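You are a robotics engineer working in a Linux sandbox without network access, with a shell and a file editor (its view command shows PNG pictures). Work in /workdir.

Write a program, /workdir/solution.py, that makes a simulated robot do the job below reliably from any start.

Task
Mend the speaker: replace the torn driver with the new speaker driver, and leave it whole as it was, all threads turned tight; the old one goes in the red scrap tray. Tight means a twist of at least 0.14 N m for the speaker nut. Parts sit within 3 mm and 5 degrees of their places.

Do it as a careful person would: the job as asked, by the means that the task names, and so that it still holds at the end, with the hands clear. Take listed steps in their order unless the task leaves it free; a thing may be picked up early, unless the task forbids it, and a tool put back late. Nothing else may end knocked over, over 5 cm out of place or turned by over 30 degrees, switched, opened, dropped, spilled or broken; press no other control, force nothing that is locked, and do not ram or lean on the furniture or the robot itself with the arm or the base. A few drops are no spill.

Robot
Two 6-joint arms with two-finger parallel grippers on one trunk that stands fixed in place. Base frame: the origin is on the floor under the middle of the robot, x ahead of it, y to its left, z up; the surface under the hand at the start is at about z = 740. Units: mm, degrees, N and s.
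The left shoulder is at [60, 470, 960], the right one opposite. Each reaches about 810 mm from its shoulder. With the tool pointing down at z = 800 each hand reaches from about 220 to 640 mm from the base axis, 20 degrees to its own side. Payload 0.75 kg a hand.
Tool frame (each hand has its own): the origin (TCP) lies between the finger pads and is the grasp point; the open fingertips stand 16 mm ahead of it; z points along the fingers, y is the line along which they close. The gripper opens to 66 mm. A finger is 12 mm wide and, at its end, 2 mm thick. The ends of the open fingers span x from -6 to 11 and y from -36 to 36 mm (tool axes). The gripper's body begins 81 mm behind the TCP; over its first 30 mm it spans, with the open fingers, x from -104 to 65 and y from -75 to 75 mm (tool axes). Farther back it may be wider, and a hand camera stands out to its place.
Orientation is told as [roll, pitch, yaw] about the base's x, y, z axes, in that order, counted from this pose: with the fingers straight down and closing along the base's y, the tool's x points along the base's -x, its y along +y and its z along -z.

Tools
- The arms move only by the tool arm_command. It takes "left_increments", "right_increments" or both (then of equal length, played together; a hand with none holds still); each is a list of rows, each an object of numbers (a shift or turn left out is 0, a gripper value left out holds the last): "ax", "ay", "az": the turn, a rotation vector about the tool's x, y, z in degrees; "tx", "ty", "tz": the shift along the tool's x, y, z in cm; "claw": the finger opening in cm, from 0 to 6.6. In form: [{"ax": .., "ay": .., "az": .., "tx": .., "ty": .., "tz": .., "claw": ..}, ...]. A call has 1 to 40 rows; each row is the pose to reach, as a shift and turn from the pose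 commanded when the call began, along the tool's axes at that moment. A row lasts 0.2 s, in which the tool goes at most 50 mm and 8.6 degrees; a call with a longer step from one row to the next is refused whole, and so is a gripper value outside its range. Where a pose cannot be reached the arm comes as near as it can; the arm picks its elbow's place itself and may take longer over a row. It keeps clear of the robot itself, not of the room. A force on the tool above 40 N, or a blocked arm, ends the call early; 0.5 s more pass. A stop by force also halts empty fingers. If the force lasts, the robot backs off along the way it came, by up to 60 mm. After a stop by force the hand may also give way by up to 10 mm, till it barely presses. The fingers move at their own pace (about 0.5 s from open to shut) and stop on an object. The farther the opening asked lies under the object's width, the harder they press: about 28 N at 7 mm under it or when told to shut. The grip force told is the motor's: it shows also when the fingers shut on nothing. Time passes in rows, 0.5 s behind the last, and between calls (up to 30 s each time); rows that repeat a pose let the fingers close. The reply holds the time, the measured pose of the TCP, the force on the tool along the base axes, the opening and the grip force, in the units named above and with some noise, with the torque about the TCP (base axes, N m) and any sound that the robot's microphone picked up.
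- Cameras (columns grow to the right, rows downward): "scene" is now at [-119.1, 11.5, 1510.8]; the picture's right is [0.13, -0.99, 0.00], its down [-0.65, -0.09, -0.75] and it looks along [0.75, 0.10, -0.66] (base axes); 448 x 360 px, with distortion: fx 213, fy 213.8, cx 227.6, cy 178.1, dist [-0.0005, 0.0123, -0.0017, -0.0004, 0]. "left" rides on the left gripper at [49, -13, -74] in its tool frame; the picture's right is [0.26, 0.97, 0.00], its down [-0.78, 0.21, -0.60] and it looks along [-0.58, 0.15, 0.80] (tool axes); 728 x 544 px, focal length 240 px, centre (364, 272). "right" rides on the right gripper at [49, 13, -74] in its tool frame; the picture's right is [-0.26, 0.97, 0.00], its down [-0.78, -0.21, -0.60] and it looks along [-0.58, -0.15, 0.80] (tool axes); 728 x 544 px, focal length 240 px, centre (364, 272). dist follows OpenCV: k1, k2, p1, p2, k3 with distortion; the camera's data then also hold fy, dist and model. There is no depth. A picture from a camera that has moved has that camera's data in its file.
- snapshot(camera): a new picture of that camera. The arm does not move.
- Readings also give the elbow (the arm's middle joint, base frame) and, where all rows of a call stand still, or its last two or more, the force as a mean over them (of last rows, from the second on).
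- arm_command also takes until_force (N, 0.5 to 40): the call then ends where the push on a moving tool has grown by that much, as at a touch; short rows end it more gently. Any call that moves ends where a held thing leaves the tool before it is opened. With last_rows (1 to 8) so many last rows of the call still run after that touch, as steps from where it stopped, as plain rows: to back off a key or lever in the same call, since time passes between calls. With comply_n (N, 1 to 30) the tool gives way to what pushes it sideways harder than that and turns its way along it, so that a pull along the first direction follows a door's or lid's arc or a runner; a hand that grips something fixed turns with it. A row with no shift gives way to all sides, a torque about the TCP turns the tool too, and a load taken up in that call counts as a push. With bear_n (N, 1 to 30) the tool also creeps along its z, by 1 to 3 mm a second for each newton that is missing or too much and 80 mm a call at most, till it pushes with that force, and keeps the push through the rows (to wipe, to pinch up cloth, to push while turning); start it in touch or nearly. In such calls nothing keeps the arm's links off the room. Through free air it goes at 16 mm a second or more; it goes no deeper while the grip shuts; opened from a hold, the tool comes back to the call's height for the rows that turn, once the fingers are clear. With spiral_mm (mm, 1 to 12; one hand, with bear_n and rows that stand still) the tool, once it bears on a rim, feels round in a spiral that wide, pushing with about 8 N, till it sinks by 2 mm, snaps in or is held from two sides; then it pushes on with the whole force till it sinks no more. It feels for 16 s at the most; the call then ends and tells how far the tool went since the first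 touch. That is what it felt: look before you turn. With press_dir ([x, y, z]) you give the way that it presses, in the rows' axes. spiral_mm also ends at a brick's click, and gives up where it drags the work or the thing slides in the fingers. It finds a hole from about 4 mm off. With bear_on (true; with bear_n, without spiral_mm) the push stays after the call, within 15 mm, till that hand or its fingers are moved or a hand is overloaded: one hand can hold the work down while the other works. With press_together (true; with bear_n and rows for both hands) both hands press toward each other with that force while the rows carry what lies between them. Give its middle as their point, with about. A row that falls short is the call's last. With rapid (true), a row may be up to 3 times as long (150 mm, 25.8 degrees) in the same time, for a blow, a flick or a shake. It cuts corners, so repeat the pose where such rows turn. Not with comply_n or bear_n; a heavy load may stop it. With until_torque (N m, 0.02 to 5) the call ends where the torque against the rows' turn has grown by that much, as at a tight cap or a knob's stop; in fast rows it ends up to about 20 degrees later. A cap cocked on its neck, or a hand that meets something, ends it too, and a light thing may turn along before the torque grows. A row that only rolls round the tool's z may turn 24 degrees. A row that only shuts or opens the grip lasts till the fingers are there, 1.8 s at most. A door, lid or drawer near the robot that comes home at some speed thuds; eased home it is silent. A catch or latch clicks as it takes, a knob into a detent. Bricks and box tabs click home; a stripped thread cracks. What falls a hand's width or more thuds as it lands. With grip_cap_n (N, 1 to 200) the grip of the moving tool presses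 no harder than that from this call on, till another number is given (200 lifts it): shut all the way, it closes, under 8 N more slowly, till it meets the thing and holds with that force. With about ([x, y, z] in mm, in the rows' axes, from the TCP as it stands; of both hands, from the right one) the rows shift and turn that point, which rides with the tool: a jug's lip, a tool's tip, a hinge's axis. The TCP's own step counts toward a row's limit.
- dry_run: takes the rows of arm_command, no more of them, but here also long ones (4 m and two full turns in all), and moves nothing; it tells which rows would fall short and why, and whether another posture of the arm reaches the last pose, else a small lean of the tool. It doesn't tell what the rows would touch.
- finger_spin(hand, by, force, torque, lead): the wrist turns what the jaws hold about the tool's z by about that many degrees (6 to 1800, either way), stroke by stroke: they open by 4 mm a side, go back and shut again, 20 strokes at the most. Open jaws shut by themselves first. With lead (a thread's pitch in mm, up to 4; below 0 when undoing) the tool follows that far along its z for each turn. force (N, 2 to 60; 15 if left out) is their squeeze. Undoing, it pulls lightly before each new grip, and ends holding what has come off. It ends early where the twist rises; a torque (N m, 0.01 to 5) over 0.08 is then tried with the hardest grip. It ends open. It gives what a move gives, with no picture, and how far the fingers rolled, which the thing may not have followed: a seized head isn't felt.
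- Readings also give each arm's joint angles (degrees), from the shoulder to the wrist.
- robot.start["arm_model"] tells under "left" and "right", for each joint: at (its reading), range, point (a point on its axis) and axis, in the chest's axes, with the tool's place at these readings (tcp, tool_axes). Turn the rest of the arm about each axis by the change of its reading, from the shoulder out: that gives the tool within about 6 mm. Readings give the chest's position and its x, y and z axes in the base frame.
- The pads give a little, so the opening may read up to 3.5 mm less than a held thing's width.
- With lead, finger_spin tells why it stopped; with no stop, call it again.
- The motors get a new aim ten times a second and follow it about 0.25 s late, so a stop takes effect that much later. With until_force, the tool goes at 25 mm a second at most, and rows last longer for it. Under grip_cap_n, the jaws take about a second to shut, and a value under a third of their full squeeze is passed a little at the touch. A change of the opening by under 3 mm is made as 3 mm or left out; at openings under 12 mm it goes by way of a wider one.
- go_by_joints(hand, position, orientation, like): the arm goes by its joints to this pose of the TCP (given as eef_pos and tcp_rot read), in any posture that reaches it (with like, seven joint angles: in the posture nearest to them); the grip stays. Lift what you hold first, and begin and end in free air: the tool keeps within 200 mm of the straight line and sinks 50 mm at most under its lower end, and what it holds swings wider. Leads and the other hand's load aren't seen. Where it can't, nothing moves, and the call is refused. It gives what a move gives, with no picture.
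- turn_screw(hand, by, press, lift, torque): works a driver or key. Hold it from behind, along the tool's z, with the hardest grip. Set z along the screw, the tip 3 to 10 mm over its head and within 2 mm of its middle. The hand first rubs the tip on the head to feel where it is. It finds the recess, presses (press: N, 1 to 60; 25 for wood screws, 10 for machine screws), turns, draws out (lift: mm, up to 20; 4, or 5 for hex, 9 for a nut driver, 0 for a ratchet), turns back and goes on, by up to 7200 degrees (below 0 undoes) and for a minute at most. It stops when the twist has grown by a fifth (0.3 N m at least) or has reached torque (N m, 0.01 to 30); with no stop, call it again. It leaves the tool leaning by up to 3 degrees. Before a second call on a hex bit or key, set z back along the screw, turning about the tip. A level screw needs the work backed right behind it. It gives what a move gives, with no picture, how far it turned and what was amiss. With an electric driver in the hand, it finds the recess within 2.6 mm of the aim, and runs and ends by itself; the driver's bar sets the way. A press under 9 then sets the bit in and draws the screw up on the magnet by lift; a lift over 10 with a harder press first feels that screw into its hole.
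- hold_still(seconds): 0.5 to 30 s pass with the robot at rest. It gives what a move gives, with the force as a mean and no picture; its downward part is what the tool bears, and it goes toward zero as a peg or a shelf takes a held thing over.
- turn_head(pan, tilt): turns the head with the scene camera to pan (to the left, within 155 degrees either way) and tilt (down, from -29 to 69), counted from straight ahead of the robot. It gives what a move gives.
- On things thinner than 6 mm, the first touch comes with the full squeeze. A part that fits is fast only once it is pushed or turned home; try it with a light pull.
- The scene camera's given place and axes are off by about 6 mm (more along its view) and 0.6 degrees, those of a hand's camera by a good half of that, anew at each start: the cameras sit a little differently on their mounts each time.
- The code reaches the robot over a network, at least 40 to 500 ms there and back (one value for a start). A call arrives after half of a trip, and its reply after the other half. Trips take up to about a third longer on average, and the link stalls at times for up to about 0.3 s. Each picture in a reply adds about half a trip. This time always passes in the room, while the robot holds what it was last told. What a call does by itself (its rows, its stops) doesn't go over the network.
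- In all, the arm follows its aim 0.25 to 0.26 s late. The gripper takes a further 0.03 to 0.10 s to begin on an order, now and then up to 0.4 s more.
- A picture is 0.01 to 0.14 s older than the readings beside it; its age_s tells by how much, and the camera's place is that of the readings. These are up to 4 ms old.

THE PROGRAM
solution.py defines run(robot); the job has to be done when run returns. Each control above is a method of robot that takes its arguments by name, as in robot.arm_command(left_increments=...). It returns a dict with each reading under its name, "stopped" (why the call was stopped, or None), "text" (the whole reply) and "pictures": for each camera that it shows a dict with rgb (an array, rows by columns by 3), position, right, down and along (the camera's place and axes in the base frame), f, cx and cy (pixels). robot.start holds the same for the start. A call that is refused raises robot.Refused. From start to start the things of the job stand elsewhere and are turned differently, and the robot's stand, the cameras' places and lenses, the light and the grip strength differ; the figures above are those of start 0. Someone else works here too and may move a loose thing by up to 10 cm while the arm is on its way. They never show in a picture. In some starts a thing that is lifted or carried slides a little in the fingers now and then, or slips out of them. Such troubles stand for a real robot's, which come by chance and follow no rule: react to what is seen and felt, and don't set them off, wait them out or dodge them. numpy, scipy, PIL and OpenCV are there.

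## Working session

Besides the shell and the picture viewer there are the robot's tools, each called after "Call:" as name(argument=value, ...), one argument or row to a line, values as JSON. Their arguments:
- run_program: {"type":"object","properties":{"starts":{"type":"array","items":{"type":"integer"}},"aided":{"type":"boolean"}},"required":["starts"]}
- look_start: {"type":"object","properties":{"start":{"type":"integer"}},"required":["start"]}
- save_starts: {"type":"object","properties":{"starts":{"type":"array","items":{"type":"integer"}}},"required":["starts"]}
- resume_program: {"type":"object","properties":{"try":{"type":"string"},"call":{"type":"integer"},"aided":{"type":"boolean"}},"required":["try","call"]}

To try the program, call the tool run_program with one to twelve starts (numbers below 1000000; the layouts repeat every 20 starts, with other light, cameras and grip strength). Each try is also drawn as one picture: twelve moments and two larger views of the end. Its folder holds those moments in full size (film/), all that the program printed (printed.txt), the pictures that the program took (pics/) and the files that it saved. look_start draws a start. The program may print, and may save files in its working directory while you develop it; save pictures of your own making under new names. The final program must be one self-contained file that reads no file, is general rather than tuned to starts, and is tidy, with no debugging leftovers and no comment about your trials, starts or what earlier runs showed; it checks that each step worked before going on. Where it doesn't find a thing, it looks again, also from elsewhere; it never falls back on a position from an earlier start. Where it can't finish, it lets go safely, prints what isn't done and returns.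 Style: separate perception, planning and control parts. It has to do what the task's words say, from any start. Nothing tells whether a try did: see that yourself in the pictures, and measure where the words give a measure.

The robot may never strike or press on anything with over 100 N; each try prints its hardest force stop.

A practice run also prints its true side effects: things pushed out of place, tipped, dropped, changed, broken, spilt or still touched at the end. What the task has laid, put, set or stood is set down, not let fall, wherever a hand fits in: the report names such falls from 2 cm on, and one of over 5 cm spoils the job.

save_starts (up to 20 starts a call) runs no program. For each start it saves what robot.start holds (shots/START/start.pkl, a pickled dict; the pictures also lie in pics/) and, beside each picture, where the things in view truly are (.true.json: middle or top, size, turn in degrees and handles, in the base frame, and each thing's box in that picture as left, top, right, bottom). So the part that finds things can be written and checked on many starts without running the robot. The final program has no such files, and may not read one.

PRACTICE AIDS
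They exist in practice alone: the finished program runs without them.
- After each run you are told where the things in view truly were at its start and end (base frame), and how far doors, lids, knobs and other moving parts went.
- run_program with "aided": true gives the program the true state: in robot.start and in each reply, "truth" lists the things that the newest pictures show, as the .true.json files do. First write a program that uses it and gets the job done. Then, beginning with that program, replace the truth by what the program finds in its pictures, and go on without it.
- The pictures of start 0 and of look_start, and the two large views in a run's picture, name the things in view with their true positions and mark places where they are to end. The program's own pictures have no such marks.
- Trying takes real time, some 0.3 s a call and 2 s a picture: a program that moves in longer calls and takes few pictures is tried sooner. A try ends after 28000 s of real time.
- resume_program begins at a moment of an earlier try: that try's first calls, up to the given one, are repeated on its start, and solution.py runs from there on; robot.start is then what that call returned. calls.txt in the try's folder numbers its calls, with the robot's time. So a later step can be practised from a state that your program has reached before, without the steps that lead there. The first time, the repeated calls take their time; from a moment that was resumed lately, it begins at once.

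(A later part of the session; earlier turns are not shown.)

```bash
cd /workdir; cat src/40_control.py; cat src/24_fit.py
```

```text
# =============================================================================
# Control: one arm
# =============================================================================

JOINT_PLAY = np.array([0.30, 0.74, 0.22, 0.18, 0.18, 0.35])    # degrees that friction holds a joint back
JOINT_STIFFNESS = np.radians([60, 200, 180, 70, 55, 20])       # N m a degree
MOMENT = 4300.0                                                # the most that an arm lifts, in N mm about its shoulder
QUIVER_PHASES = np.radians([0, 90, 90, 180, 270, 45])


def eased(count):
    """Shares of a way that start and end gently."""
    shares = np.arange(1, count + 1) / count
    return 0.5 * shares + 0.5 * shares ** 2 * (3 - 2 * shares)


class Link:
    """The robot's controls; notes from the sounds in their replies whether the grille is latched."""

    def __init__(self, robot):
        self.robot, self.start, self.latched = robot, robot.start, True

    def call(self, control, **arguments):
        try:
            reply = getattr(self.robot, control)(**arguments)
        except self.robot.Refused as refusal:
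            raise Trouble(f"a call was refused ({refusal})") from refusal
        for sound in re.findall(r"\b(snap|pop)\b", reply["text"]):
            self.latched = sound == "snap"
        return reply


class Hand:
    """Moves one arm. Poses given to it are true ones: it allows for the joints' misreading,
    for their friction and for their giving way under a load."""

    def __init__(self, link, side):
        self.link, self.side = link, side
        self.chain = Chain(link.start, side)
        self.q = np.array(link.start[side + "_joint angles"], float)[Chain.JOINTS]
        self.offset = np.zeros(6)   # true joint angles less the read ones
        self.lag = np.zeros(6)      # commanded joint angles less the read ones
        self.lift = 0.0             # upward force that the hand is to exert
        self.friction = 1.0         # how much more than usual the joints stick in this posture
        self.held = None            # the thing in the fingers
        self.hold = None            # and its pose in the tool's frame
        self.partner = None         # the other hand
        self.absorb(link.start)
        self.from_camera = told_pose(link.start["pictures"][side]).inverse() @ self.pose

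    def take_angles(self, tool, rough):
        """The tool's pose is told more finely than the joint angles, so these are worked out from it."""
        exact = self.chain.solve(tool, rough)
        q = rough if exact is None or np.abs(exact - rough).max() > 1.5 else exact
        self.lag, self.q = self.lag - (q - self.q), q

    def absorb_picture(self, picture):
        self.take_angles(told_pose(picture) @ self.from_camera, self.q)

    def absorb(self, reply):
        """Takes over the readings of a reply."""
        side = self.side
        axes = Rotation.from_euler("xyz", reply[side + "_tcp_rot"], degrees=True).as_matrix()
        self.take_angles(Pose(reply[side + "_eef_pos"], axes @ TOOL_DOWN),
                         np.array(reply[side + "_joint angles"], float)[Chain.JOINTS])
        self.opening = float(reply[side + "_grip_width"])
        self.force = np.array(reply[side + "_force"], float)
        self.torque = np.array(reply[side + "_ft_torque"], float)
        self.stopped, self.text = reply["stopped"], reply["text"]
        if "commanded pose" in self.text:
            self.lag = np.zeros(6)

    @property
    def pose(self):
        return self.chain.pose(self.q + self.offset)

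    @property
    def pads(self):
        """The point between the middles of the pads."""
        return self.pose.apply([PAD, 0, 0])

    @property
    def twist(self):
        """The torque that the last joint exerts clockwise, seen from above, with its friction."""
        return float(-self.torque @ self.chain.pose(self.q).R[:, 2])

    @property
    def overlap(self):
        """How far the fingertips reach down past the top of the held thing."""
        return self.held.height - self.hold.local([PAD, 0, FINGERTIP])[2]

    @property
    def leeway(self):
        """The room to leave under the hand: a light thing may slide down to the fingertips."""
        return max(14.0, self.overlap if self.held and self.held.weight < LIGHT else 0.0)

    def hang(self, pose):
        """How far the hand in this pose, with what it holds, reaches down from the TCP."""
        points = self.hold.apply(np.vstack([self.held.outline.points, np.zeros(3)])) if self.held else np.zeros((1, 3))
        return max(FINGERTIP, -(points @ pose.R[2]).min())

    def give(self, q):
        """The lag with which the joints exert one newton upward."""
        return np.degrees(self.chain.forward(q)[1][2]) / 1000 / JOINT_STIFFNESS

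    def sag(self, q):
        return self.lift * self.give(q)

    def rows(self, commands, opening=None):
        """Rows for arm_command that lead through these commanded joint angles."""
        start = self.chain.pose(self.q + self.lag).inverse()
        rows = []
        for q in commands:
            step = start @ self.chain.pose(q)
            row = dict(zip(("tx", "ty", "tz", "ax", "ay", "az"),
                           map(float, np.r_[step.p / 10, turn_vector(step.R)])))
            if opening is not None:
                row["claw"] = float(np.clip(opening, 0, OPEN)) / 10
            rows.append(row)
        return rows

    def spaced(self, commands, scale):
        """Splits steps that are too long for one row; rapid rows may be longer by a scale."""
        result, last = [], self.q + self.lag
        for q in commands:
            step = self.chain.pose(last).step_to(self.chain.pose(q))
            count = int(max(np.linalg.norm(step[:3]) / 44, np.linalg.norm(step[3:]) / 7.8,
                            np.abs(q - last).max() / 12) / scale) + 1
            result += [last + (q - last) * k / count for k in range(1, count + 1)]
            last = q
        return result

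    def send(self, commands, opening=None, **options):
        """Plays commanded joint angles; False if the robot stopped before their end."""
        commands = self.spaced(commands, 3.0 if "rapid" in options else 1.0)
        for first in range(0, len(commands), 40):
            part = commands[first:first + 40]
            reply = self.link.call("arm_command", **{self.side + "_increments": self.rows(part, opening)}, **options)
            self.lag = part[-1] - self.q
            self.absorb(reply)
            self.partner.absorb(reply)
            note(f"  {self.side[0]} #{calls()} t={reply['time']} n={len(part)} p={self.pose.p.round(1)} q6={self.q[5]:.0f} lag={self.lag.round(1)} F={self.force} T={self.torque} w={self.opening} g={reply[self.side + '_grasp_force']} {options or ''} {extra(reply)} {brief(reply)}")  # DBG
            if self.held and ("left the tool" in self.text or self.opening < self.held.width - 7):
                thing, self.held, self.lift = self.held, None, 0.0
                raise Slipped(thing, self.pose @ self.hold)
            if "out of reach" in self.text:
                short, self.lag = np.abs(self.lag).max(), self.sag(self.q)
                if short > 6:
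                    raise Trouble(f"the {self.side} arm could not go its way")
            if self.stopped:
                break
        return not self.stopped

    def within_reach(self, pose):
        """This pose, drawn towards the shoulder as far as the arm's length and strength need it."""
        wrist = self.chain.wrist(pose)
        too_far = np.linalg.norm(wrist[:2]) - np.sqrt(max(STRETCH ** 2 - wrist[2] ** 2, 0.0))
        if self.held:
            too_far = max(too_far, np.linalg.norm((pose.p - self.chain.shoulder)[:2]) - MOMENT / self.held.weight)
        return pose.shifted(-unit(wrist * [1, 1, 0]) * max(too_far, 0.0))

    def path(self, goals, pace):
        """Read joint angles, about pace mm apart, along the straight ways from pose to pose."""
        start, q, path = self.pose, self.q + self.offset, []
        for goal in goals:
            near = np.abs(start.step_to(goal)[3:]).max() < 15 and np.linalg.norm(goal.p - start.p) < 100
            end = self.chain.solve(goal, q) if near else self.chain.posture(goal)
            if self.chain.slack(end) < 0:
                raise Trouble(f"the {self.side} hand cannot reach {goal.p.round()}")
            count = int(np.ceil(1.3 * max(np.linalg.norm(goal.p - start.p) / pace, np.abs(end - q).max() / 7, 0.5)))
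            for share in eased(count):
                seed = q + (end - q) * share
                straight = self.chain.solve(Pose(start.p + (goal.p - start.p) * share, self.chain.pose(seed).R), seed)
                usable = self.chain.slack(straight) > 0 and np.abs(straight - seed).max() < 40
                path.append((straight if usable else seed) - self.offset)
            start, q = goal, end
        return path

    def led(self, path):
        """Commands that make the joints follow a path: each leads by its friction's play."""
        commands, last, lead = [], self.q, np.clip(self.lag - self.sag(self.q), -JOINT_PLAY, JOINT_PLAY)
        for q in path:
            moving = np.abs(q - last) > 0.03
            lead, last = np.where(moving, np.sign(q - last) * JOINT_PLAY, lead), np.where(moving, q, last)
            commands.append(q + self.sag(q) + lead)
        return commands

    def reach(self, *goals, pace=30.0, opening=None):
        """Goes straight from pose to pose; the hand may touch something on the way."""
        if not self.send(self.led(self.path(goals, pace)), opening):
            raise Trouble(f"the {self.side} hand was stopped")

    def move(self, *goals, pace=30.0, opening=None):
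        """The same through free air, where the joints cannot lag by much."""
        self.reach(*goals, pace=pace, opening=opening)
        sag = self.sag(self.q)
        self.lag = sag + np.clip(self.lag - sag, -2.2 * JOINT_PLAY, 2.2 * JOINT_PLAY)
        self.friction = 1.0

    def quivering(self, steps):
        """Commands for steps of joint angles, upward force and strength of quiver.

        Quivering frees the joints of their friction: they come to rest at their command, and yield to what guides them.
        """
        return [q + force * self.give(q) + strength * self.friction * JOINT_PLAY * np.sin(np.pi / 3 * k + QUIVER_PHASES)
                for k, (q, force, strength) in enumerate(steps)]

    def glide(self, goal, pace=1.6, calming=16, lift=None):
        """Goes to a pose quivering, changes there to exerting this upward force, and calms down."""
        steps = [(q, self.lift, 1.7) for q in self.path([goal], pace)]
        end = steps[-1][0]
        if lift is not None:
            steps += [(end, force, 1.7) for force in np.linspace(self.lift, lift, 9)]
            self.lift = lift
        steps += [(end, self.lift, strength) for strength in (*np.linspace(1.7, 0.65, calming), 0, 0)]
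        if not self.send(self.quivering(steps)):
            raise Trouble(f"the {self.side} hand was stopped")

    def learn_rest(self, kept):
        """At rest in free air, puts most of the lag that is left down to where the command truly stands."""
        sag = self.sag(self.q)
        self.lag = sag + kept * (self.lag - sag)

    def settle(self, goal, tolerance=1.0, pace=8.0):
        """Comes to rest at a pose, quivering harder as long as it falls short."""
        for attempt, kept in enumerate((0.2, 0.5, 0.5, 0.6)):
            self.friction = max(self.friction, 1 + 0.2 * (attempt - 1))
            self.glide(goal, pace)
            error = self.pose.step_to(goal)
            if error[2] < -9:
                raise Trouble(f"the {self.side} hand has come down on something")
            self.learn_rest(kept)
            note(f"    settle {error.round(1)}")  # DBG
            if np.linalg.norm(error[:2]) < tolerance + 0.7 * attempt and abs(error[2]) < 1.8 + 0.2 * attempt:
                break

    def bear(self, lift, rows=3):
        """Changes the upward force that the hand exerts where it is."""
        before = self.sag(self.q)
        self.lift = lift
        change = self.sag(self.q) - before
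        if not self.send([self.q + self.lag + change * (k + 1) / rows for k in range(rows)]):
            self.lift = self.partner.lift = 0.0
            raise Trouble(f"the {self.side} hand was stopped")

    def over(self, centre, angle):
        """Read joint angles with the tool upright, its pads round a point and its last joint at this angle."""
        q = np.r_[self.q[:5], angle] + self.offset
        axes = self.chain.pose(q).R
        axes = turn(np.degrees(np.cross(axes[:, 2], -UP))) @ axes
        return self.chain.solve(Pose(centre - PAD * axes[:, 0], axes), q) - self.offset

    def arc(self, centre, angle, pace):
        """The way, in steps of about pace degrees, on which the tool turns round a point to this angle."""
        angles = np.linspace(self.q[5], angle, int(abs(angle - self.q[5]) / pace) + 2)
        return [self.over(centre, step) for step in angles[1:]]

    def spin(self, centre, angle, hop=None, **options):
        """Turns the tool briskly round a point and calms down; False if it was stopped.

        With a hop, the tool turns that much higher up and comes down only then.
        """
        path = self.arc(centre + UP * (hop or 0), angle, 21.0)
        calming = len(path)
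        if hop is not None:
            path += [self.over(centre + UP * hop * max(share, 0), angle) for share in np.linspace(0.75, -2, 12)]
            calming = 12
        strengths = [*[1.7] * (len(path) - calming), *np.linspace(1.7, 0.65, calming), 0, 0, 0]
        steps = zip(path + path[-1:] * 3, [self.lift] * len(strengths), np.outer(strengths, [1, 1, 1, 1, 1, 0]))
        return self.send(self.quivering(steps), rapid=True, **options)

    def roll(self, centre, angle, pace, rest=0, **options):
        """Turns the tool steadily round a point and rests for some rows; False if it was stopped."""
        path = self.arc(centre, angle, pace)
        return self.send([q + self.sag(q) for q in path + path[-1:] * rest], **options)

    def grip(self, opening):
        self.send([self.q + self.lag] * 2, opening)


# =============================================================================
# Perception: finding a part in a picture
# =============================================================================

BOARD_COLOUR = np.array([120.0, 155.0, 134.0])


def ramp(values, low, high):
    return np.clip((values - low) / (high - low), 0, 1)


def board_colour(rgb):
    """The green board's colour in this picture, or None if too little of it shows."""
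    pixels = rgb[::4, ::4].reshape(-1, 3) + 1.0
    u, v = np.log(pixels[:, 1] / pixels[:, 0]), np.log(pixels[:, 2] / pixels[:, 1])
    green = pixels[(u - v > 0.2) & (u > 0.08) & (u < 0.7) & (v < 0.08) & (pixels[:, 1] > 45)]
    if len(green) < 120:
        return None
    return np.median(green / green[:, 1:2], axis=0) * np.percentile(green[:, 1], 65)


def colour_layers(rgb, board):
    """How much each pixel looks like each of the parts' materials."""
    level = np.log(rgb * (BOARD_COLOUR / board).astype(np.float32) + 4)
    u, v = level[..., 1] - level[..., 0], level[..., 2] - level[..., 1]
    lit = ramp(level.max(axis=2), 2.9, 3.4)
    solid = ramp(np.hypot(u - 0.25, v + 0.14), 0.08, 0.24)
    return np.dstack([
        solid,
        solid * ramp(-level[..., 1], -5.1, -4.85),
        ramp(u, 0.3, 0.6) * ramp(v, -0.17, -0.05) * lit,
        1.6 * level.mean(axis=2),
        ramp(-v, 0.3, 0.8) * ramp(u, -0.7, -0.5) * lit,
        ramp(-u, 0.1, 0.4) * ramp(-v, 0.1, 0.35) * lit,
        ramp(-u, 0.4, 0.8) * ramp(v, -0.45, -0.25) * lit]).astype(np.float32)


class View:
    """One picture, with the camera's pose and the solids that ride with the camera, posed in its frame."""

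    def __init__(self, picture, camera, board, screens=()):
        self.lens, self.camera, self.screens = Lens(picture), camera, list(screens)
        rgb = picture["rgb"]
        if "dist" in picture:
            given = np.array([[picture["f"], 0, picture["cx"]], [0, picture["fy"], picture["cy"]], [0, 0, 1]])
            wanted = np.array([[picture["f"], 0, picture["cx"]], [0, picture["f"], picture["cy"]], [0, 0, 1]])
            rgb = cv2.undistort(rgb, given, np.array(picture["dist"], float), None, wanted)
        self.rgb = cv2.GaussianBlur(rgb.astype(np.float32), (0, 0), 0.8)
        self.light = cv2.GaussianBlur(rgb.astype(np.float32) ** 2.2, (0, 0), 0.8)
        self.layers = colour_layers(self.rgb, board)

    def project(self, points):
        return self.lens.project(self.camera, points)

    def shows(self, points, screens=()):
        """Which of these points lie in the picture with nothing before them."""
        seen = self.lens.inside(self.project(points)) & (self.camera.local(points)[:, 2] > 15)
        for solid, pose in [(solid, self.camera @ pose) for solid, pose in self.screens] + list(screens):
            seen &= ~solid.hides(pose, self.camera.p, points)
        return seen

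    def layer_at(self, points, layer):
        """A colour layer's values at these points; NaN outside the picture."""
        pixels = self.project(points)
        index = np.clip(np.rint(pixels).astype(int), 0, self.lens.size - 1)
        return np.where(self.lens.inside(pixels, 0), self.layers[index[..., 1], index[..., 0], layer], np.nan)

    def clear(self, points):
        """A quick test for many points: does the sight to the table there pass the fingers?"""
        if not hasattr(self, "open_sight"):
            grid = np.dstack(np.meshgrid(*(np.arange(4, n + 8, 8) for n in self.lens.size)))
            far = 130 * self.lens.rays(Pose(), grid.reshape(-1, 2))
            hidden = [solid.hides(pose, np.zeros(3), far) for solid, pose in self.screens]
            self.open_sight = ~np.any(hidden + [np.zeros(len(far), bool)], axis=0).reshape(grid.shape[:2])
        index = np.clip(self.project(points).astype(int), 0, self.lens.size - 1) // 8
        return self.open_sight[index[..., 1], index[..., 0]]


class Match:
    """An outline laid on a picture: its pose, how many edge points showed and which share of them fit.

    What the edges alone say about a step s from that pose: they cost s.weight.s - 2 pull.s.
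    """

    def __init__(self, pose, count=0, share=0.0, weight=None, pull=None):
        self.pose, self.count, self.share, self.weight, self.pull = pose, count, share, weight, pull

    @property
    def merit(self):
        return self.share * self.count / (self.count + 6)


def rough_scores(view, outline, pose, steps, reach):
    """How well the outline suits the colours when the pose is moved by each of the steps."""
    axes = Rotation.from_rotvec(steps[:, 3:], degrees=True).as_matrix() @ pose.R
    origins = pose.p + steps[:, :3]
    high, low = (np.einsum("kij,nj->kni", axes, points, optimize=True) + origins[:, None] for points in (
        outline.points + outline.high * np.minimum(outline.depth, reach)[:, None],
        outline.points + outline.low * reach))
    contrast = np.clip(view.layer_at(high, outline.layer) - view.layer_at(low, outline.layer), -1, 1)
    seen = outline.faces(np.einsum("kji,kj->ki", axes, view.camera.p - origins))
    seen &= np.isfinite(contrast) & view.clear(low)
    return np.where(seen, contrast, 0).sum(axis=1) / (seen.sum(axis=1) + 0.12 * len(outline))


def rough_poses(view, outline, pose, spread, keep=3):
    """The likeliest few poses within a covariance, by drawing many and breeding the best."""
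    rng = np.random.default_rng(0)
    outline = outline.thinned(90)
    values, vectors = np.linalg.eigh(spread)
    root = vectors * np.sqrt(np.maximum(values, 0))
    size = np.abs(outline.points).max()
    effect = np.linalg.norm(root * np.repeat([1, np.radians(size)], 3)[:, None], axis=0) + 1e-9
    pixel = np.linalg.norm(pose.p - view.camera.p) / view.lens.f
    reach = float(np.clip(effect.max(), 2.0, max(min(outline.depth.max(), 12.0), 2 * pixel)))
    draws = rng.normal(size=(int(np.clip(300 * effect.max() / reach, 300, 6000)), 6)) * 1.4
    draws[0] = 0
    while True:
        scores = rough_scores(view, outline, pose, draws @ root.T, reach) - 0.004 * (draws ** 2).sum(axis=1)
        best = []
        for draw in draws[np.argsort(-scores)[:200]]:
            if all(np.abs((draw - other) * effect).max() > reach for other in best):
                best.append(draw)
        if reach <= max(2.0, 1.5 * pixel):
            return [pose.moved(root @ draw) for draw in best[:keep]]
        parents = np.repeat(best[:12], 70, axis=0)
        draws = np.vstack([best[:12], parents + rng.normal(size=parents.shape) * np.minimum(0.6 * reach / effect, 0.7)])
        reach *= 0.65


def edge_shifts(view, outline, pose, reach, screens):
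    """Looks across each visible edge point: the points, their normals in the picture,
    how far off the edge lies along these and whether there is one."""
    outline = outline[outline.faces(pose.local(view.camera.p))]
    outline = outline[view.shows(pose.apply(outline.points), screens)]
    if len(outline) == 0:
        return np.zeros((0, 3)), np.zeros((0, 2)), np.zeros(0), np.zeros(0, bool)
    pixels, along, inward, outward = (view.project(pose.apply(outline.points + 0.1 * way))
                                      for way in (0, outline.tangents, outline.high, outline.low))
    along = unit(along - pixels)
    normals = along[:, ::-1] * [-1, 1]
    normals *= np.sign(((outward - inward) * normals).sum(axis=1))[:, None]

    def across(image, places):
        spots = pixels[:, None] + places[..., None] * normals[:, None]
        return sum(sample(image, spots + k * along[:, None]) for k in (-1, 0, 1)) / 3

    places = np.arange(-reach - 2, reach + 2.01, 0.5)
    layers = np.concatenate([across(view.layers[..., k:k + 4].copy(), places) for k in (0, 4)], axis=2)
    falls = layers[:, :-6] - layers[:, 6:]
    falls[..., BRASS] = np.maximum(falls[..., BRASS], 0.5 * falls[..., SOLID])     # glare may whiten brass
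    falls = np.minimum(falls[np.arange(len(outline)), :, outline.layer], 1.2) * (1 - 0.3 * (places[3:-3] / reach) ** 2)
    shifts, strength = peaks(falls, places[3:-3])
    near = np.arange(-2.5, 2.6, 0.5)
    colours = across(view.light, shifts[:, None] + near)
    extra, _ = peaks(np.linalg.norm(colours[:, 4:] - colours[:, :-4], axis=2), near[2:-2])
    return pose.apply(outline.points), normals, shifts + extra, strength > 0.16


def refine(view, outline, pose, prior, spread, screens):
    """Draws a pose onto the edges in the picture."""
    stiffness = np.linalg.inv(spread + 1e-4 * np.eye(6))
    for reach in (7, 5, 3, 2.5, 2.5):
        points, normals, shifts, found = edge_shifts(view, outline, pose, reach, screens)
        if found.sum() < 6:
            return Match(pose)
        pixels = view.project(points)
        ways = list(np.eye(3)) + [np.radians(np.cross(axis, points - pose.p)) for axis in np.eye(3)]
        slopes = np.array([((view.project(points + way / 100) - pixels) * normals).sum(axis=1) for way in ways]).T * 100
        trust = found * min(1.0, 40 / found.sum()) / 0.4 ** 2
        step = np.zeros(6)
        for scale in np.array([3.0, 1.5, 1.0, 1.0]) * reach / 5:
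            weights = trust / (1 + ((slopes @ step - shifts) / scale) ** 2)
            weight, pull = slopes.T @ (slopes * weights[:, None]), slopes.T @ (weights * shifts)
            step = np.linalg.solve(weight + stiffness, pull - stiffness @ prior.step_to(pose))
        pose = pose.moved(step)
    fitting = found & (np.abs(slopes @ step - shifts) < 1.0)
    return Match(pose, len(points), float(fitting.mean()), weight, pull - weight @ step)


def find(view, outline, pose, spread, screens=()):
    """The best match of an outline near a pose. The spread is a covariance of steps, or six
    standard deviations; screens are the solids, with their poses, that may hide some of it."""
    spread = np.diag(np.square(spread)) if np.ndim(spread) == 1 else spread
    matches = [refine(view, outline, start, pose, spread, screens)
               for start in [pose] + rough_poses(view, outline, pose, spread)]
    return max(matches, key=lambda match: match.merit)


def sweep(view, thing, centre, radius, screens, keep=5):
    """The likeliest few places for a thing that stands level with centre, within radius of it."""
    outline = thing.outline.thinned(50)
    reach = min(0.45 * thing.half[1], 13.0)
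    line = np.arange(-radius, radius + 1, 1.2 * reach)
    shifts = np.array([(x, y, 0.0) for x in line for y in line if np.hypot(x, y) <= radius])
    shifts = shifts[view.shows(centre.p + shifts + UP * thing.height, screens)]
    yaws = [0.0] if thing.round else np.arange(-thing.period / 2, thing.period / 2, 10.0)
    steps = np.array([np.r_[shift, 0, 0, yaw] for yaw in yaws for shift in shifts]).reshape(-1, 6)
    scores = np.concatenate([rough_scores(view, outline, centre, steps[k:k + 3000], reach)
                             for k in range(0, len(steps), 3000)] or [[]])
    best = []
    for step in steps[np.argsort(-scores)[:400]]:
        if all(np.linalg.norm(step[:2] - other[:2]) > 1.5 * thing.half[1] for other in best):
            best.append(step)
    return [centre.moved(step) for step in best[:keep]]


def dotted(view, pose, screens):
    """Does the top of a grille in this pose show its rows of holes?"""
    x, y = np.meshgrid(np.arange(-64, 64, 0.5), np.arange(-16, 16, 1.0))
    points = pose.apply(np.c_[x.flat, y.flat, np.full(x.size, GRILLE_HEIGHT)])
    top = np.log(sample(view.rgb.mean(axis=2), view.project(points).reshape(*x.shape, 2)) + 4)
    ripple = np.clip(top - cv2.blur(top, (7, 1)), -0.1, 0.1) * view.shows(points, screens).reshape(x.shape)
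    waves, holes = np.abs(np.fft.rfft(ripple)).mean(axis=0), round(128 / DOT_PITCH)
    return waves[holes - 2:holes + 3].max() > 2.2 * np.median(waves[holes - 10:holes + 11])
```

```bash
cd /workdir; python3 dev/mont.py 045_start201 4 0.55 288-303; cat runs/045_start201/printed.txt; ls runs/045_start201; cat dev/mont.py
```

```text
6
While fitting the new driver, the new driver slipped out of the fingers.
While fitting the new driver, the new driver was not found.
While fitting the new driver, the new driver was not found.
While fitting the new driver, the new driver was not found.
While fitting the new driver, the new driver was not found.
While fitting the new driver, the new driver was not found.
While fitting the new driver, the new driver was not found.
While fitting the new driver, the new driver was not found.
While fitting the new driver, the new driver was not found.
While fitting the new driver, the new driver was not found.
While fitting the new driver, the new driver was not found.
While fitting the new driver, the new driver was not found.
Not done: fitting the new driver; fitting the clamp plate; screwing the first nut on; screwing the second nut on and tight; screwing the first nut tight; pressing the grille on; putting the speaker back; making sure that the grille is latched; drawing the hands back.
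calls.txt
film
film.png
pics
printed.txt
solution.py
import sys,glob,cv2,numpy as np,re
run,cols,scale=sys.argv[1],int(sys.argv[2]),float(sys.argv[3])
d=glob.glob(f'/workdir/runs/{run}*')[0];T={int(l.split()[0]):l.split()[1] for l in open(d+'/calls.txt')}
fs=[]
for r in sys.argv[4:]:
    a,b=map(int,(r+'-'+r).split('-')[:2])
    fs+=[f for f in sorted(glob.glob(d+'/pics/*.png')) if a<=int(f.split('/')[-1].split('_')[0])<=b]
ims=[]
for f in fs:
    im=cv2.resize(cv2.imread(f),(int(728*scale),int(544*scale)),interpolation=cv2.INTER_AREA);n=f.split('/')[-1][:-4]
    cv2.putText(im,n+' '+T.get(int(n.split('_')[0]),''),(4,14),0,0.5,(0,255,255),1);ims.append(im)
while len(ims)%cols: ims.append(ims[0]*0)
cv2.imwrite('/workdir/pics/a.png',np.vstack([np.hstack(ims[i:i+cols]) for i in range(0,len(ims),cols)]));print(len(fs))
```

View /workdir/pics/a.png

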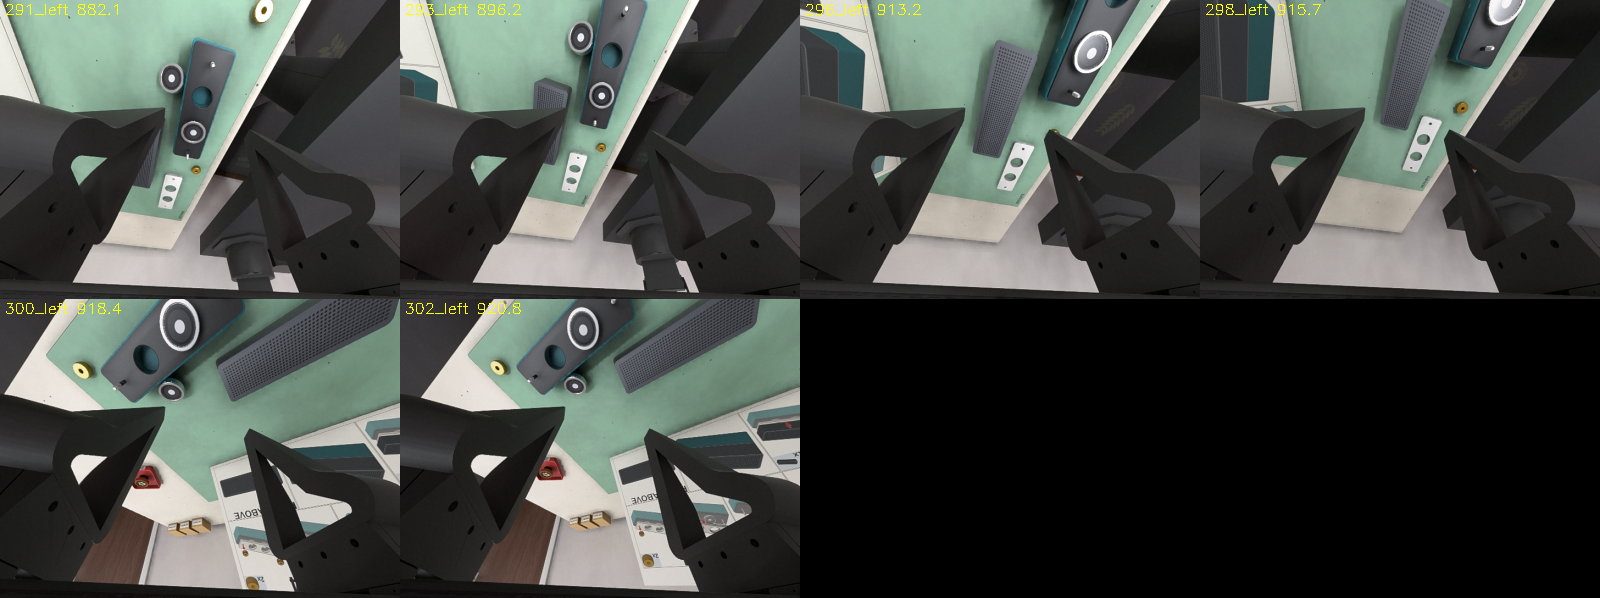

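```bash
cd /workdir; cat runs/045_start203/printed.txt; ls runs/045_start203/pics | grep png | tr '\n' ' ' | head -c 5000; echo; sed -n '300,420p' runs/045_start203/calls.txt | cut -c1-150
```

```text
While screwing the first nut on, the nut was not where it had been.
While screwing the first nut on, the nut has been moved.
While screwing the first nut on, the nut is out of reach.
While screwing the first nut on, the nut is out of reach.
While screwing the first nut on, the nut is out of reach.
While screwing the first nut on, the nut is out of reach.
While screwing the first nut on, the nut is out of reach.
While screwing the first nut on, the nut is out of reach.
While screwing the first nut on, the nut is out of reach.
While screwing the first nut on, the nut is out of reach.
While screwing the first nut on, the nut is out of reach.
While screwing the first nut on, the nut is out of reach.
Not done: screwing the first nut on; screwing the second nut on and tight; screwing the first nut tight; pressing the grille on; putting the speaker back; making sure that the grille is latched; drawing the hands back.
000_left.png 000_right.png 000_scene.png 004_scene.png 007_left.png 009_left.png 012_left.png 014_left.png 021_left.png 025_left.png 033_left.png 035_left.png 044_left.png 048_left.png 056_left.png 060_right.png 064_left.png 066_left.png 070_right.png 073_right.png 081_left.png 100_left.png 108_left.png 115_left.png 117_left.png 174_left.png 176_left.png 178_left.png 185_left.png 187_left.png 239_left.png 241_left.png 243_left.png 249_left.png 251_left.png 257_left.png 260_left.png 267_left.png 270_right.png 272_right.png 274_right.png 281_right.png 284_right.png 286_right.png 292_right.png 296_left.png 298_left.png 303_left.png 307_left.png 311_left.png 321_left.png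 324_left.png 326_left.png 331_left.png 334_left.png 337_left.png 348_left.png 350_left.png 352_left.png 356_left.png 359_left.png 365_left.png 367_left.png 375_left.png 379_left.png 385_left.png 387_left.png 389_left.png 391_left.png 398_left.png 402_left.png 408_left.png 410_left.png 412_left.png 414_left.png 422_left.png 426_left.png 432_left.png 434_left.png 436_left.png 438_left.png 446_left.png 450_left.png 456_left.png 458_left.png 460_left.png 462_left.png 473_left.png 476_left.png 482_left.png 484_left.png 486_left.png 488_left.png 495_left.png 498_left.png 505_left.png 507_left.png 509_left.png 511_left.png 520_left.png 523_left.png 530_left.png 532_left.png 534_left.png 536_left.png 543_left.png 546_left.png 552_left.png 554_left.png 556_left.png 558_left.png 566_left.png 569_left.png 575_left.png 577_left.png 
300 867.2 s arm_command
301 867.4 s snapshot
302 869.3 s arm_command
303 869.5 s snapshot
304 871.8 s arm_command
305 873.1 s arm_command
306 875.0 s arm_command
307 875.3 s snapshot
308 878.3 s arm_command
309 878.6 s snapshot
310 880.8 s arm_command
311 882.2 s arm_command
312 883.4 s arm_command
313 884.8 s arm_command
314 887.4 s arm_command
315 887.7 s snapshot
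316 889.6 s arm_command
317 889.9 s snapshot
318 895.0 s arm_command
319 899.6 s arm_command
320 905.6 s arm_command
321 910.2 s arm_command
322 911.9 s arm_command
323 916.5 s arm_command
324 917.9 s arm_command
325 918.1 s snapshot
326 924.1 s arm_command
327 925.8 s arm_command
328 926.1 s snapshot
329 929.6 s arm_command
330 931.0 s arm_command
331 932.1 s arm_command
332 934.7 s arm_command
333 936.1 s arm_command
334 936.3 s snapshot
335 939.1 s arm_command
336 939.4 s snapshot
337 942.5 s arm_command
338 942.8 s snapshot
339 944.7 s arm_command
340 945.0 s snapshot
341 950.1 s arm_command
342 956.1 s arm_command
343 960.7 s arm_command
344 962.6 s arm_command
345 967.2 s arm_command
346 968.5 s arm_command
347 968.8 s snapshot
348 974.7 s arm_command
349 975.7 s arm_command
350 975.9 s snapshot
351 979.1 s arm_command
352 980.4 s arm_command
353 981.6 s arm_command
354 984.1 s arm_command
355 985.5 s arm_command
356 985.8 s snapshot
357 988.7 s arm_command
358 988.9 s snapshot
359 992.1 s arm_command
360 992.4 s snapshot
361 994.2 s arm_command
362 994.5 s snapshot
363 999.6 s arm_command
364 1004.2 s arm_command
365 1010.0 s arm_command
366 1014.6 s arm_command
367 1016.3 s arm_command
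368 1020.9 s arm_command
369 1022.3 s arm_command
370 1022.6 s snapshot
371 1028.5 s arm_command
372 1029.4 s arm_command
373 1029.7 s snapshot
374 1033.0 s arm_command
375 1034.4 s arm_command
376 1035.6 s arm_command
377 1038.2 s arm_command
378 1039.5 s arm_command
379 1039.8 s snapshot
380 1042.8 s arm_command
381 1043.0 s snapshot
382 1046.0 s arm_command
383 1046.3 s snapshot
384 1048.2 s arm_command
385 1048.5 s snapshot
386 1053.5 s arm_command
387 1058.2 s arm_command
388 1064.0 s arm_command
389 1068.6 s arm_command
390 1070.3 s arm_command
391 1074.9 s arm_command
392 1076.3 s arm_command
393 1076.5 s snapshot
394 1082.9 s arm_command
395 1083.8 s arm_command
396 1084.1 s snapshot
397 1087.4 s arm_command
398 1088.7 s arm_command
399 1089.9 s arm_command
400 1092.5 s arm_command
401 1093.9 s arm_command
402 1094.1 s snapshot
403 1097.1 s arm_command
404 1097.3 s snapshot
405 1100.5 s arm_command
406 1100.7 s snapshot
407 1102.7 s arm_command
408 1103.0 s snapshot
409 1108.0 s arm_command
410 1112.7 s arm_command
411 1117.2 s arm_command
412 1123.0 s arm_command
413 1127.6 s arm_command
414 1129.3 s arm_command
415 1133.9 s arm_command
416 1138.5 s arm_command
417 1139.9 s arm_command
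418 1140.1 s snapshot
419 1146.0 s arm_command
420 1147.0 s arm_command
```

View /workdir/runs/045_start203/film.png

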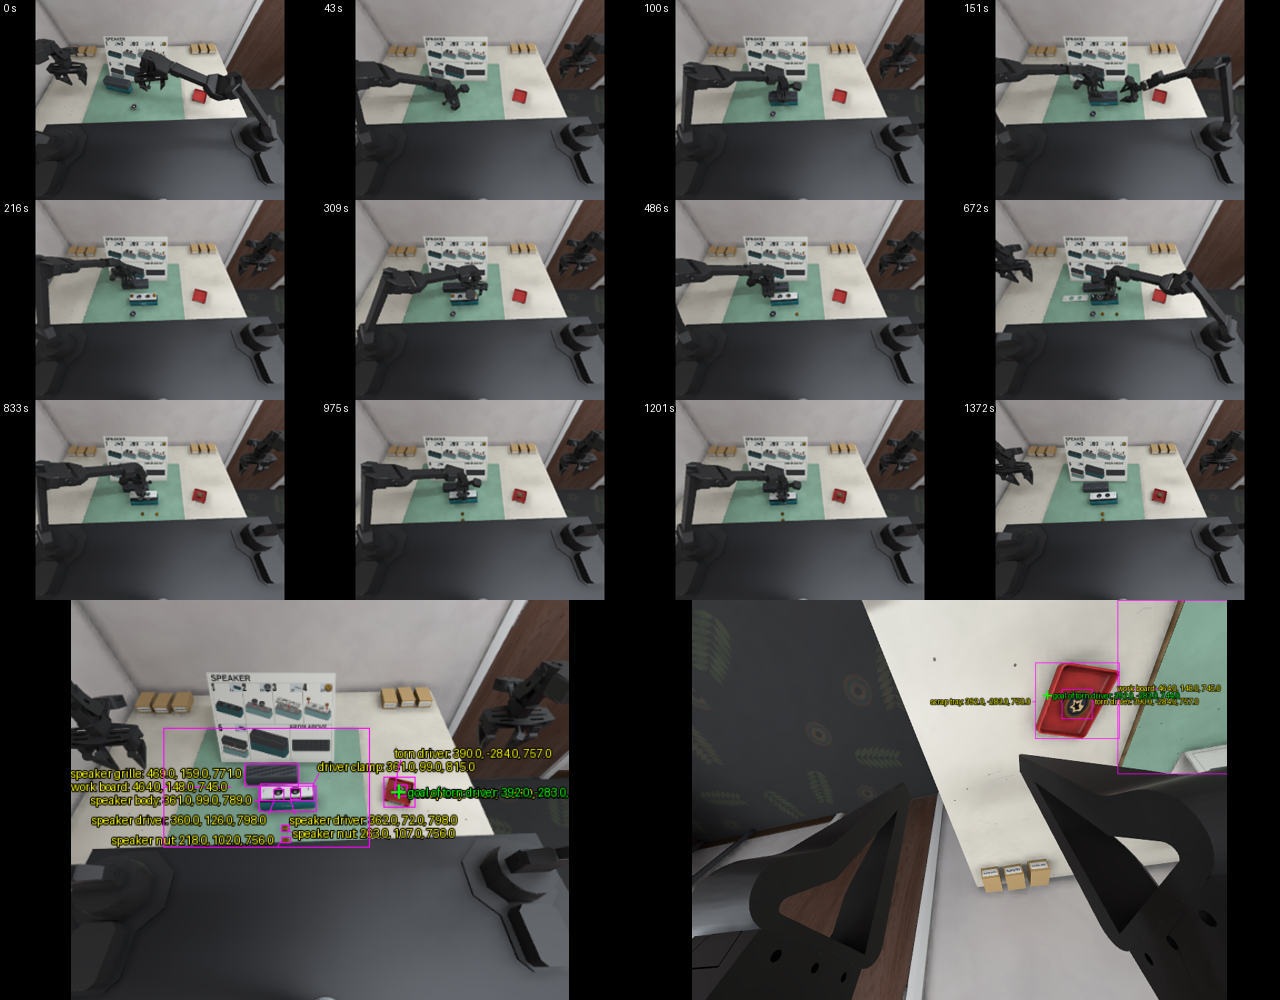

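```bash
cd /workdir; cat runs/045_start208/printed.txt; python3 dev/mont.py 045_start208 4 0.55 255-300; cp pics/a.png pics/b.png;  cat runs/045_start209/printed.txt; ls runs/045_start209/pics | grep png | tr '\n' ' ' | head -c 5000
```

```text
While putting the torn driver in the scrap tray, the torn driver slipped out of the fingers.
While putting the torn driver in the scrap tray, the torn driver was not found.
While putting the torn driver in the scrap tray, the torn driver was not found.
While putting the torn driver in the scrap tray, the torn driver was not found.
While putting the torn driver in the scrap tray, the torn driver was not found.
While putting the torn driver in the scrap tray, the torn driver was not found.
While putting the torn driver in the scrap tray, the torn driver was not found.
While putting the torn driver in the scrap tray, the torn driver was not where it had been.
While putting the torn driver in the scrap tray, the torn driver was not where it had been.
While putting the torn driver in the scrap tray, the torn driver was not where it had been.
While putting the torn driver in the scrap tray, the torn driver was not where it had been.
While putting the torn driver in the scrap tray, the torn driver was not where it had been.
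A nut is turned tight with 0.20 N m.
A nut is turned tight with 0.20 N m.
Not done: putting the torn driver in the scrap tray.
16
While taking the clamp plate off, the clamp plate slipped out of the fingers.
While fitting the clamp plate, the clamp plate is out of reach.
While fitting the clamp plate, the clamp plate did not go onto its seat.
While fitting the clamp plate, the clamp plate did not go onto its seat.
While fitting the clamp plate, the clamp plate did not go onto its seat.
While fitting the clamp plate, the clamp plate did not go onto its seat.
While fitting the clamp plate, the clamp plate did not go onto its seat.
While fitting the clamp plate, the clamp plate did not go onto its seat.
While fitting the clamp plate, the clamp plate did not go onto its seat.
While fitting the clamp plate, the clamp plate did not go onto its seat.
While fitting the clamp plate, the clamp plate has slid to the fingertips.
While fitting the clamp plate, the clamp plate did not go onto its seat.
While fitting the clamp plate, the clamp plate slipped out of the fingers.
Not done: fitting the clamp plate; screwing the first nut on; screwing the second nut on and tight; screwing the first nut tight; pressing the grille on; putting the speaker back; making sure that the grille is latched; drawing the hands back.
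000_left.png 000_right.png 000_scene.png 004_scene.png 007_right.png 011_left.png 014_left.png 016_left.png 028_left.png 032_left.png 040_left.png 044_right.png 049_left.png 051_left.png 057_right.png 059_right.png 070_left.png 087_left.png 095_left.png 102_left.png 104_left.png 159_left.png 161_left.png 163_left.png 170_left.png 172_left.png 228_left.png 231_left.png 233_left.png 239_left.png 241_left.png 247_left.png 253_left.png 256_left.png 258_left.png 261_left.png 263_left.png 265_left.png 269_right.png 271_right.png 273_right.png 280_right.png 284_right.png 286_right.png 292_right.png 295_left.png 297_left.png 305_left.png 309_left.png 312_left.png 322_left.png 326_left.png 328_left.png 336_left.png 339_left.png 345_left.png 347_left.png 349_left.png 351_left.png 357_left.png 360_left.png 363_left.png 375_left.png 378_left.png 390_left.png 393_left.png 405_left.png 413_left.png 415_left.png 420_left.png 423_left.png 426_left.png 439_left.png 442_left.png 454_left.png 457_left.png 468_left.png 476_left.png 478_left.png 483_left.png 486_left.png 489_left.png 501_left.png 504_left.png 515_left.png 518_left.png 529_left.png 537_left.png 539_left.png 544_left.png 547_left.png 551_left.png 561_left.png 564_left.png 576_left.png 579_left.png 590_left.png 598_left.png 600_left.png 605_left.png 609_left.png 612_left.png 624_left.png 627_left.png 638_left.png 641_left.png 651_left.png 659_left.png 661_left.png 666_left.png 669_left.png 673_left.png 684_left.png 687_left.png 697_left.png 701_left.png 713_left.png 721_left.png 723_left.png 729_left.png 732_left.png 735_left.png 747_left.png 750_left.png 760_left.png 763_left.png 774_left.png 782_left.png 784_left.png 789_left.png 792_left.png 795_left.png 806_left.png 809_left.png 820_left.png 823_left.png 834_left.png 842_left.png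 844_left.png 850_left.png 854_left.png 856_left.png 864_left.png 866_left.png 871_left.png 874_left.png 877_left.png 888_left.png 891_left.png 904_left.png 907_left.png 917_left.png 925_left.png 927_left.png 932_left.png 
```

View /workdir/pics/b.png

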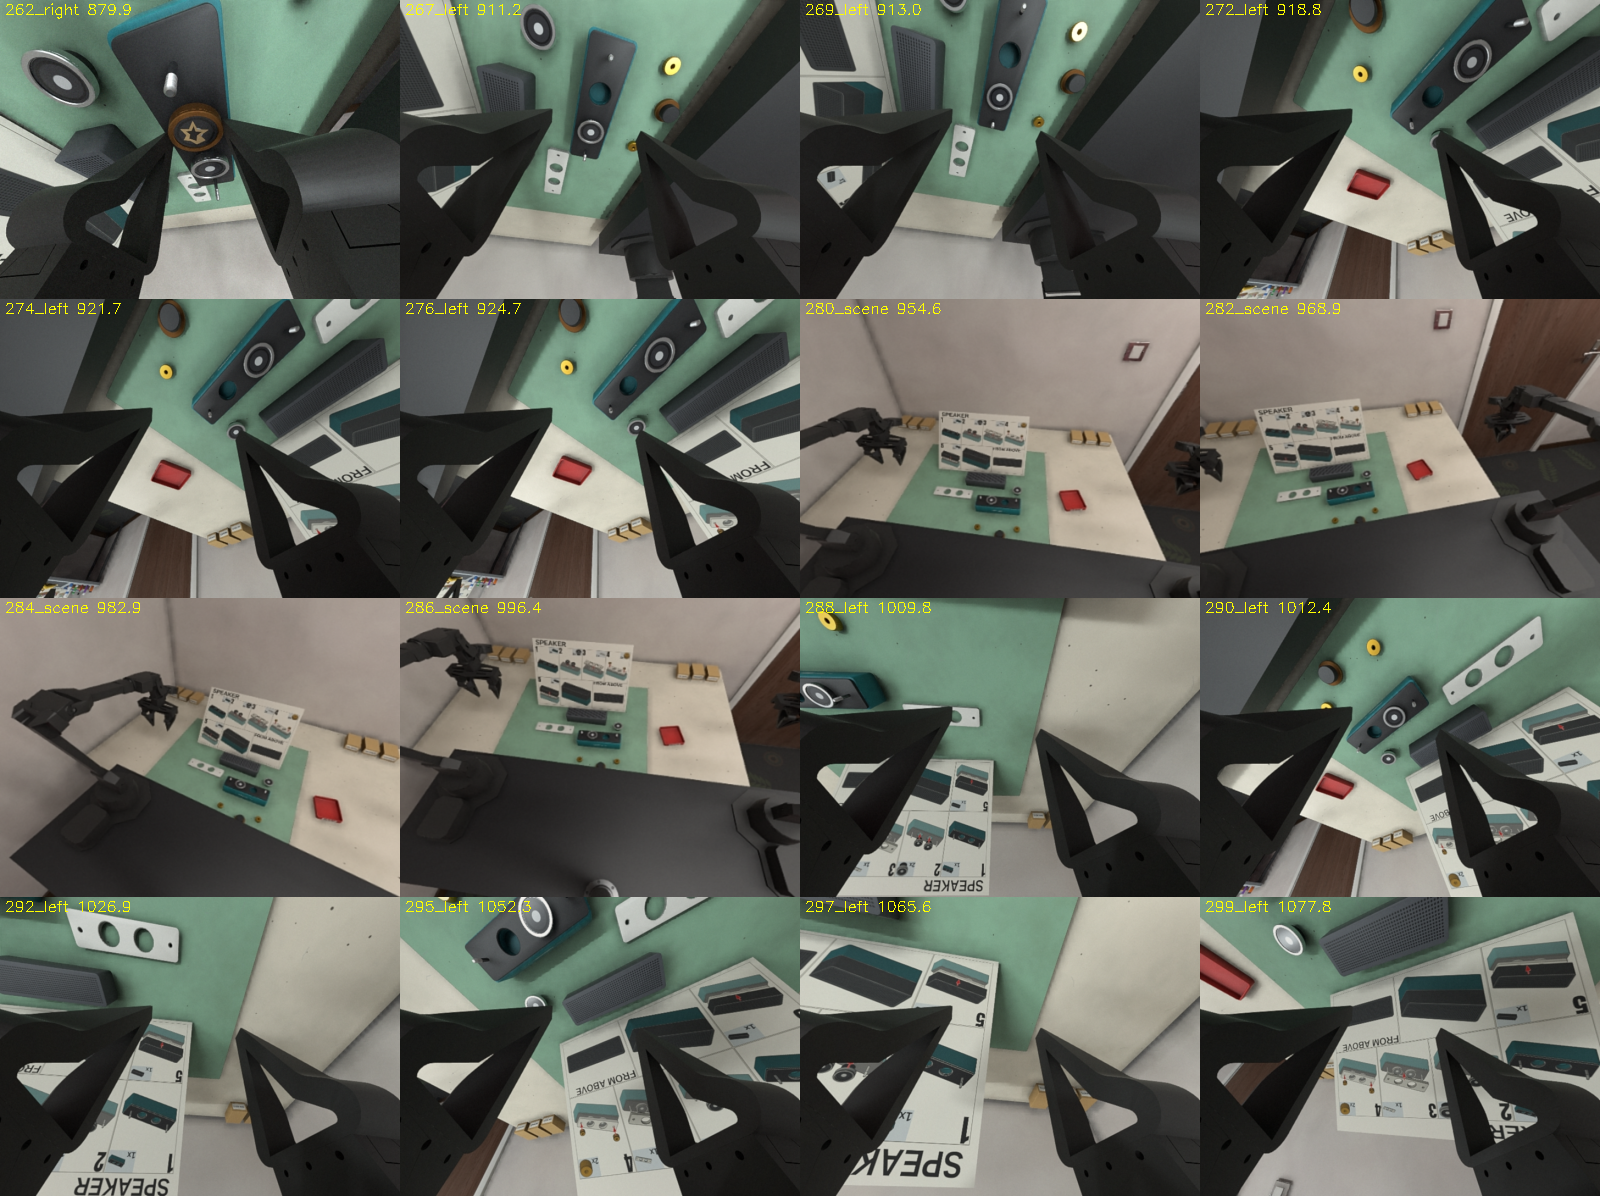

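View /workdir/runs/045_start209/film.png

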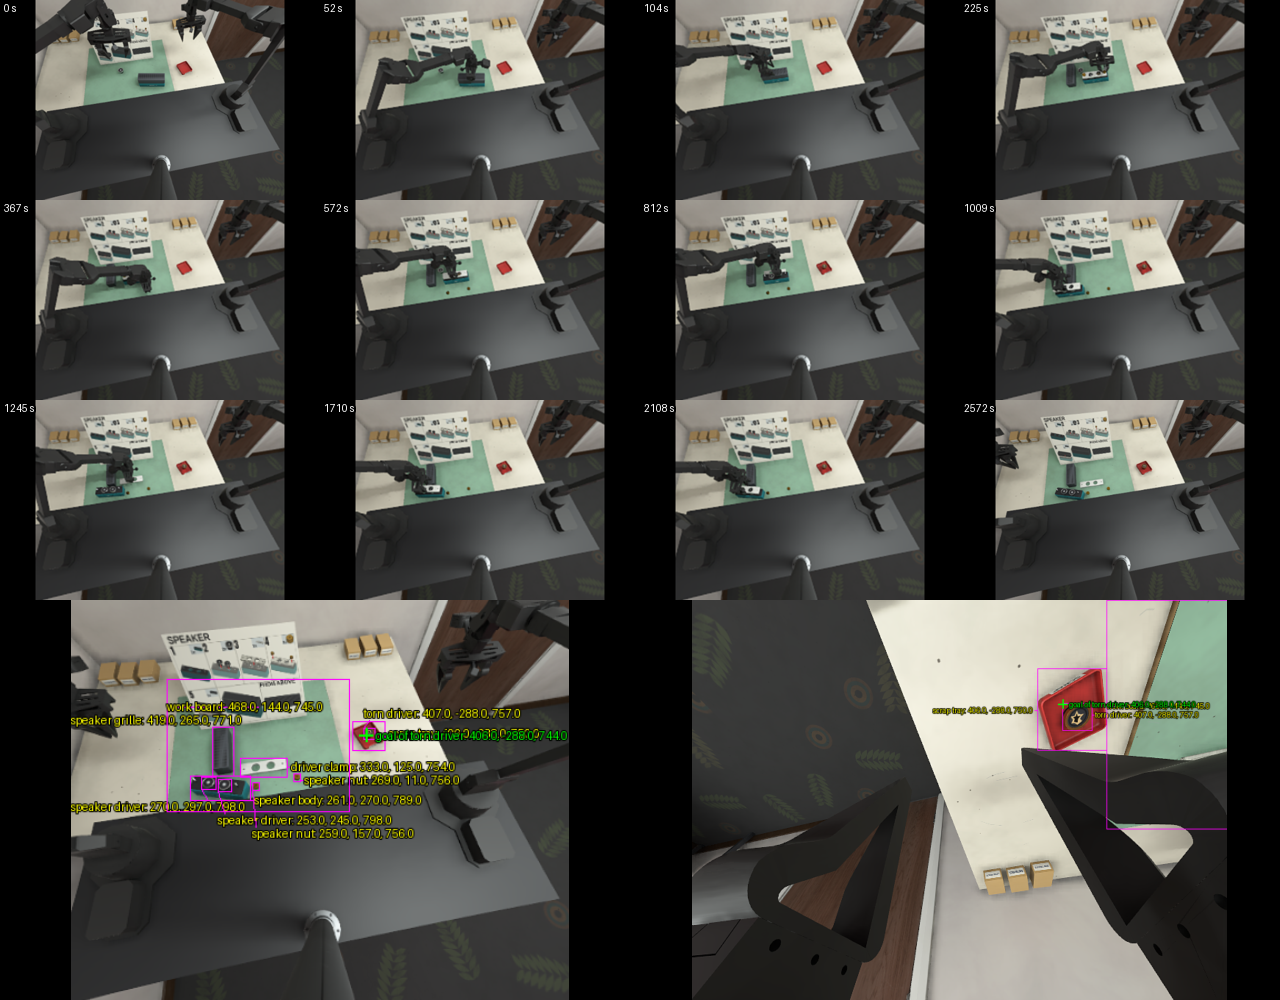

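```bash
cd /workdir; python3 dev/mont.py 045_start209 4 0.55 253-258 328-415; sed -n '325,400p' runs/045_start209/calls.txt | tr '\n' ';' | sed 's/arm_command/a/g; s/snapshot/S/g'
```

```text
20
325 978.6 s a;326 978.7 s S;327 981.9 s a;328 986.3 s a;329 990.7 s a;330 995.3 s a;331 999.8 s a;332 1004.5 s a;333 1008.9 s a;334 1013.5 s a;335 1016.8 s a;336 1018.8 s a;337 1018.9 s S;338 1021.0 s a;339 1025.4 s a;340 1025.5 s S;341 1028.6 s a;342 1033.1 s a;343 1037.5 s a;344 1042.1 s a;345 1046.5 s a;346 1051.1 s a;347 1055.5 s a;348 1060.1 s a;349 1063.6 s a;350 1067.2 s a;351 1067.3 s S;352 1069.5 s a;353 1070.7 s a;354 1072.2 s a;355 1073.6 s a;356 1074.7 s a;357 1075.8 s a;358 1077.9 s a;359 1078.0 s S;360 1079.6 s a;361 1079.7 s S;362 1084.5 s a;363 1088.9 s a;364 1093.9 s a;365 1095.1 s a;366 1095.2 s S;367 1100.8 s a;368 1103.6 s a;369 1103.7 s S;370 1105.8 s a;371 1110.2 s a;372 1110.3 s S;373 1113.3 s a;374 1117.7 s a;375 1122.1 s a;376 1126.5 s a;377 1131.3 s a;378 1135.8 s a;379 1140.4 s a;380 1144.8 s a;381 1149.4 s a;382 1152.6 s a;383 1154.4 s a;384 1154.5 s S;385 1156.5 s a;386 1161.0 s a;387 1161.0 s S;388 1164.1 s a;389 1168.5 s a;390 1172.9 s a;391 1177.5 s a;392 1181.9 s a;393 1186.7 s a;394 1191.1 s a;395 1196.0 s a;396 1199.4 s a;397 1201.2 s a;398 1201.2 s S;399 1203.2 s a;400 1207.8 s a;
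```

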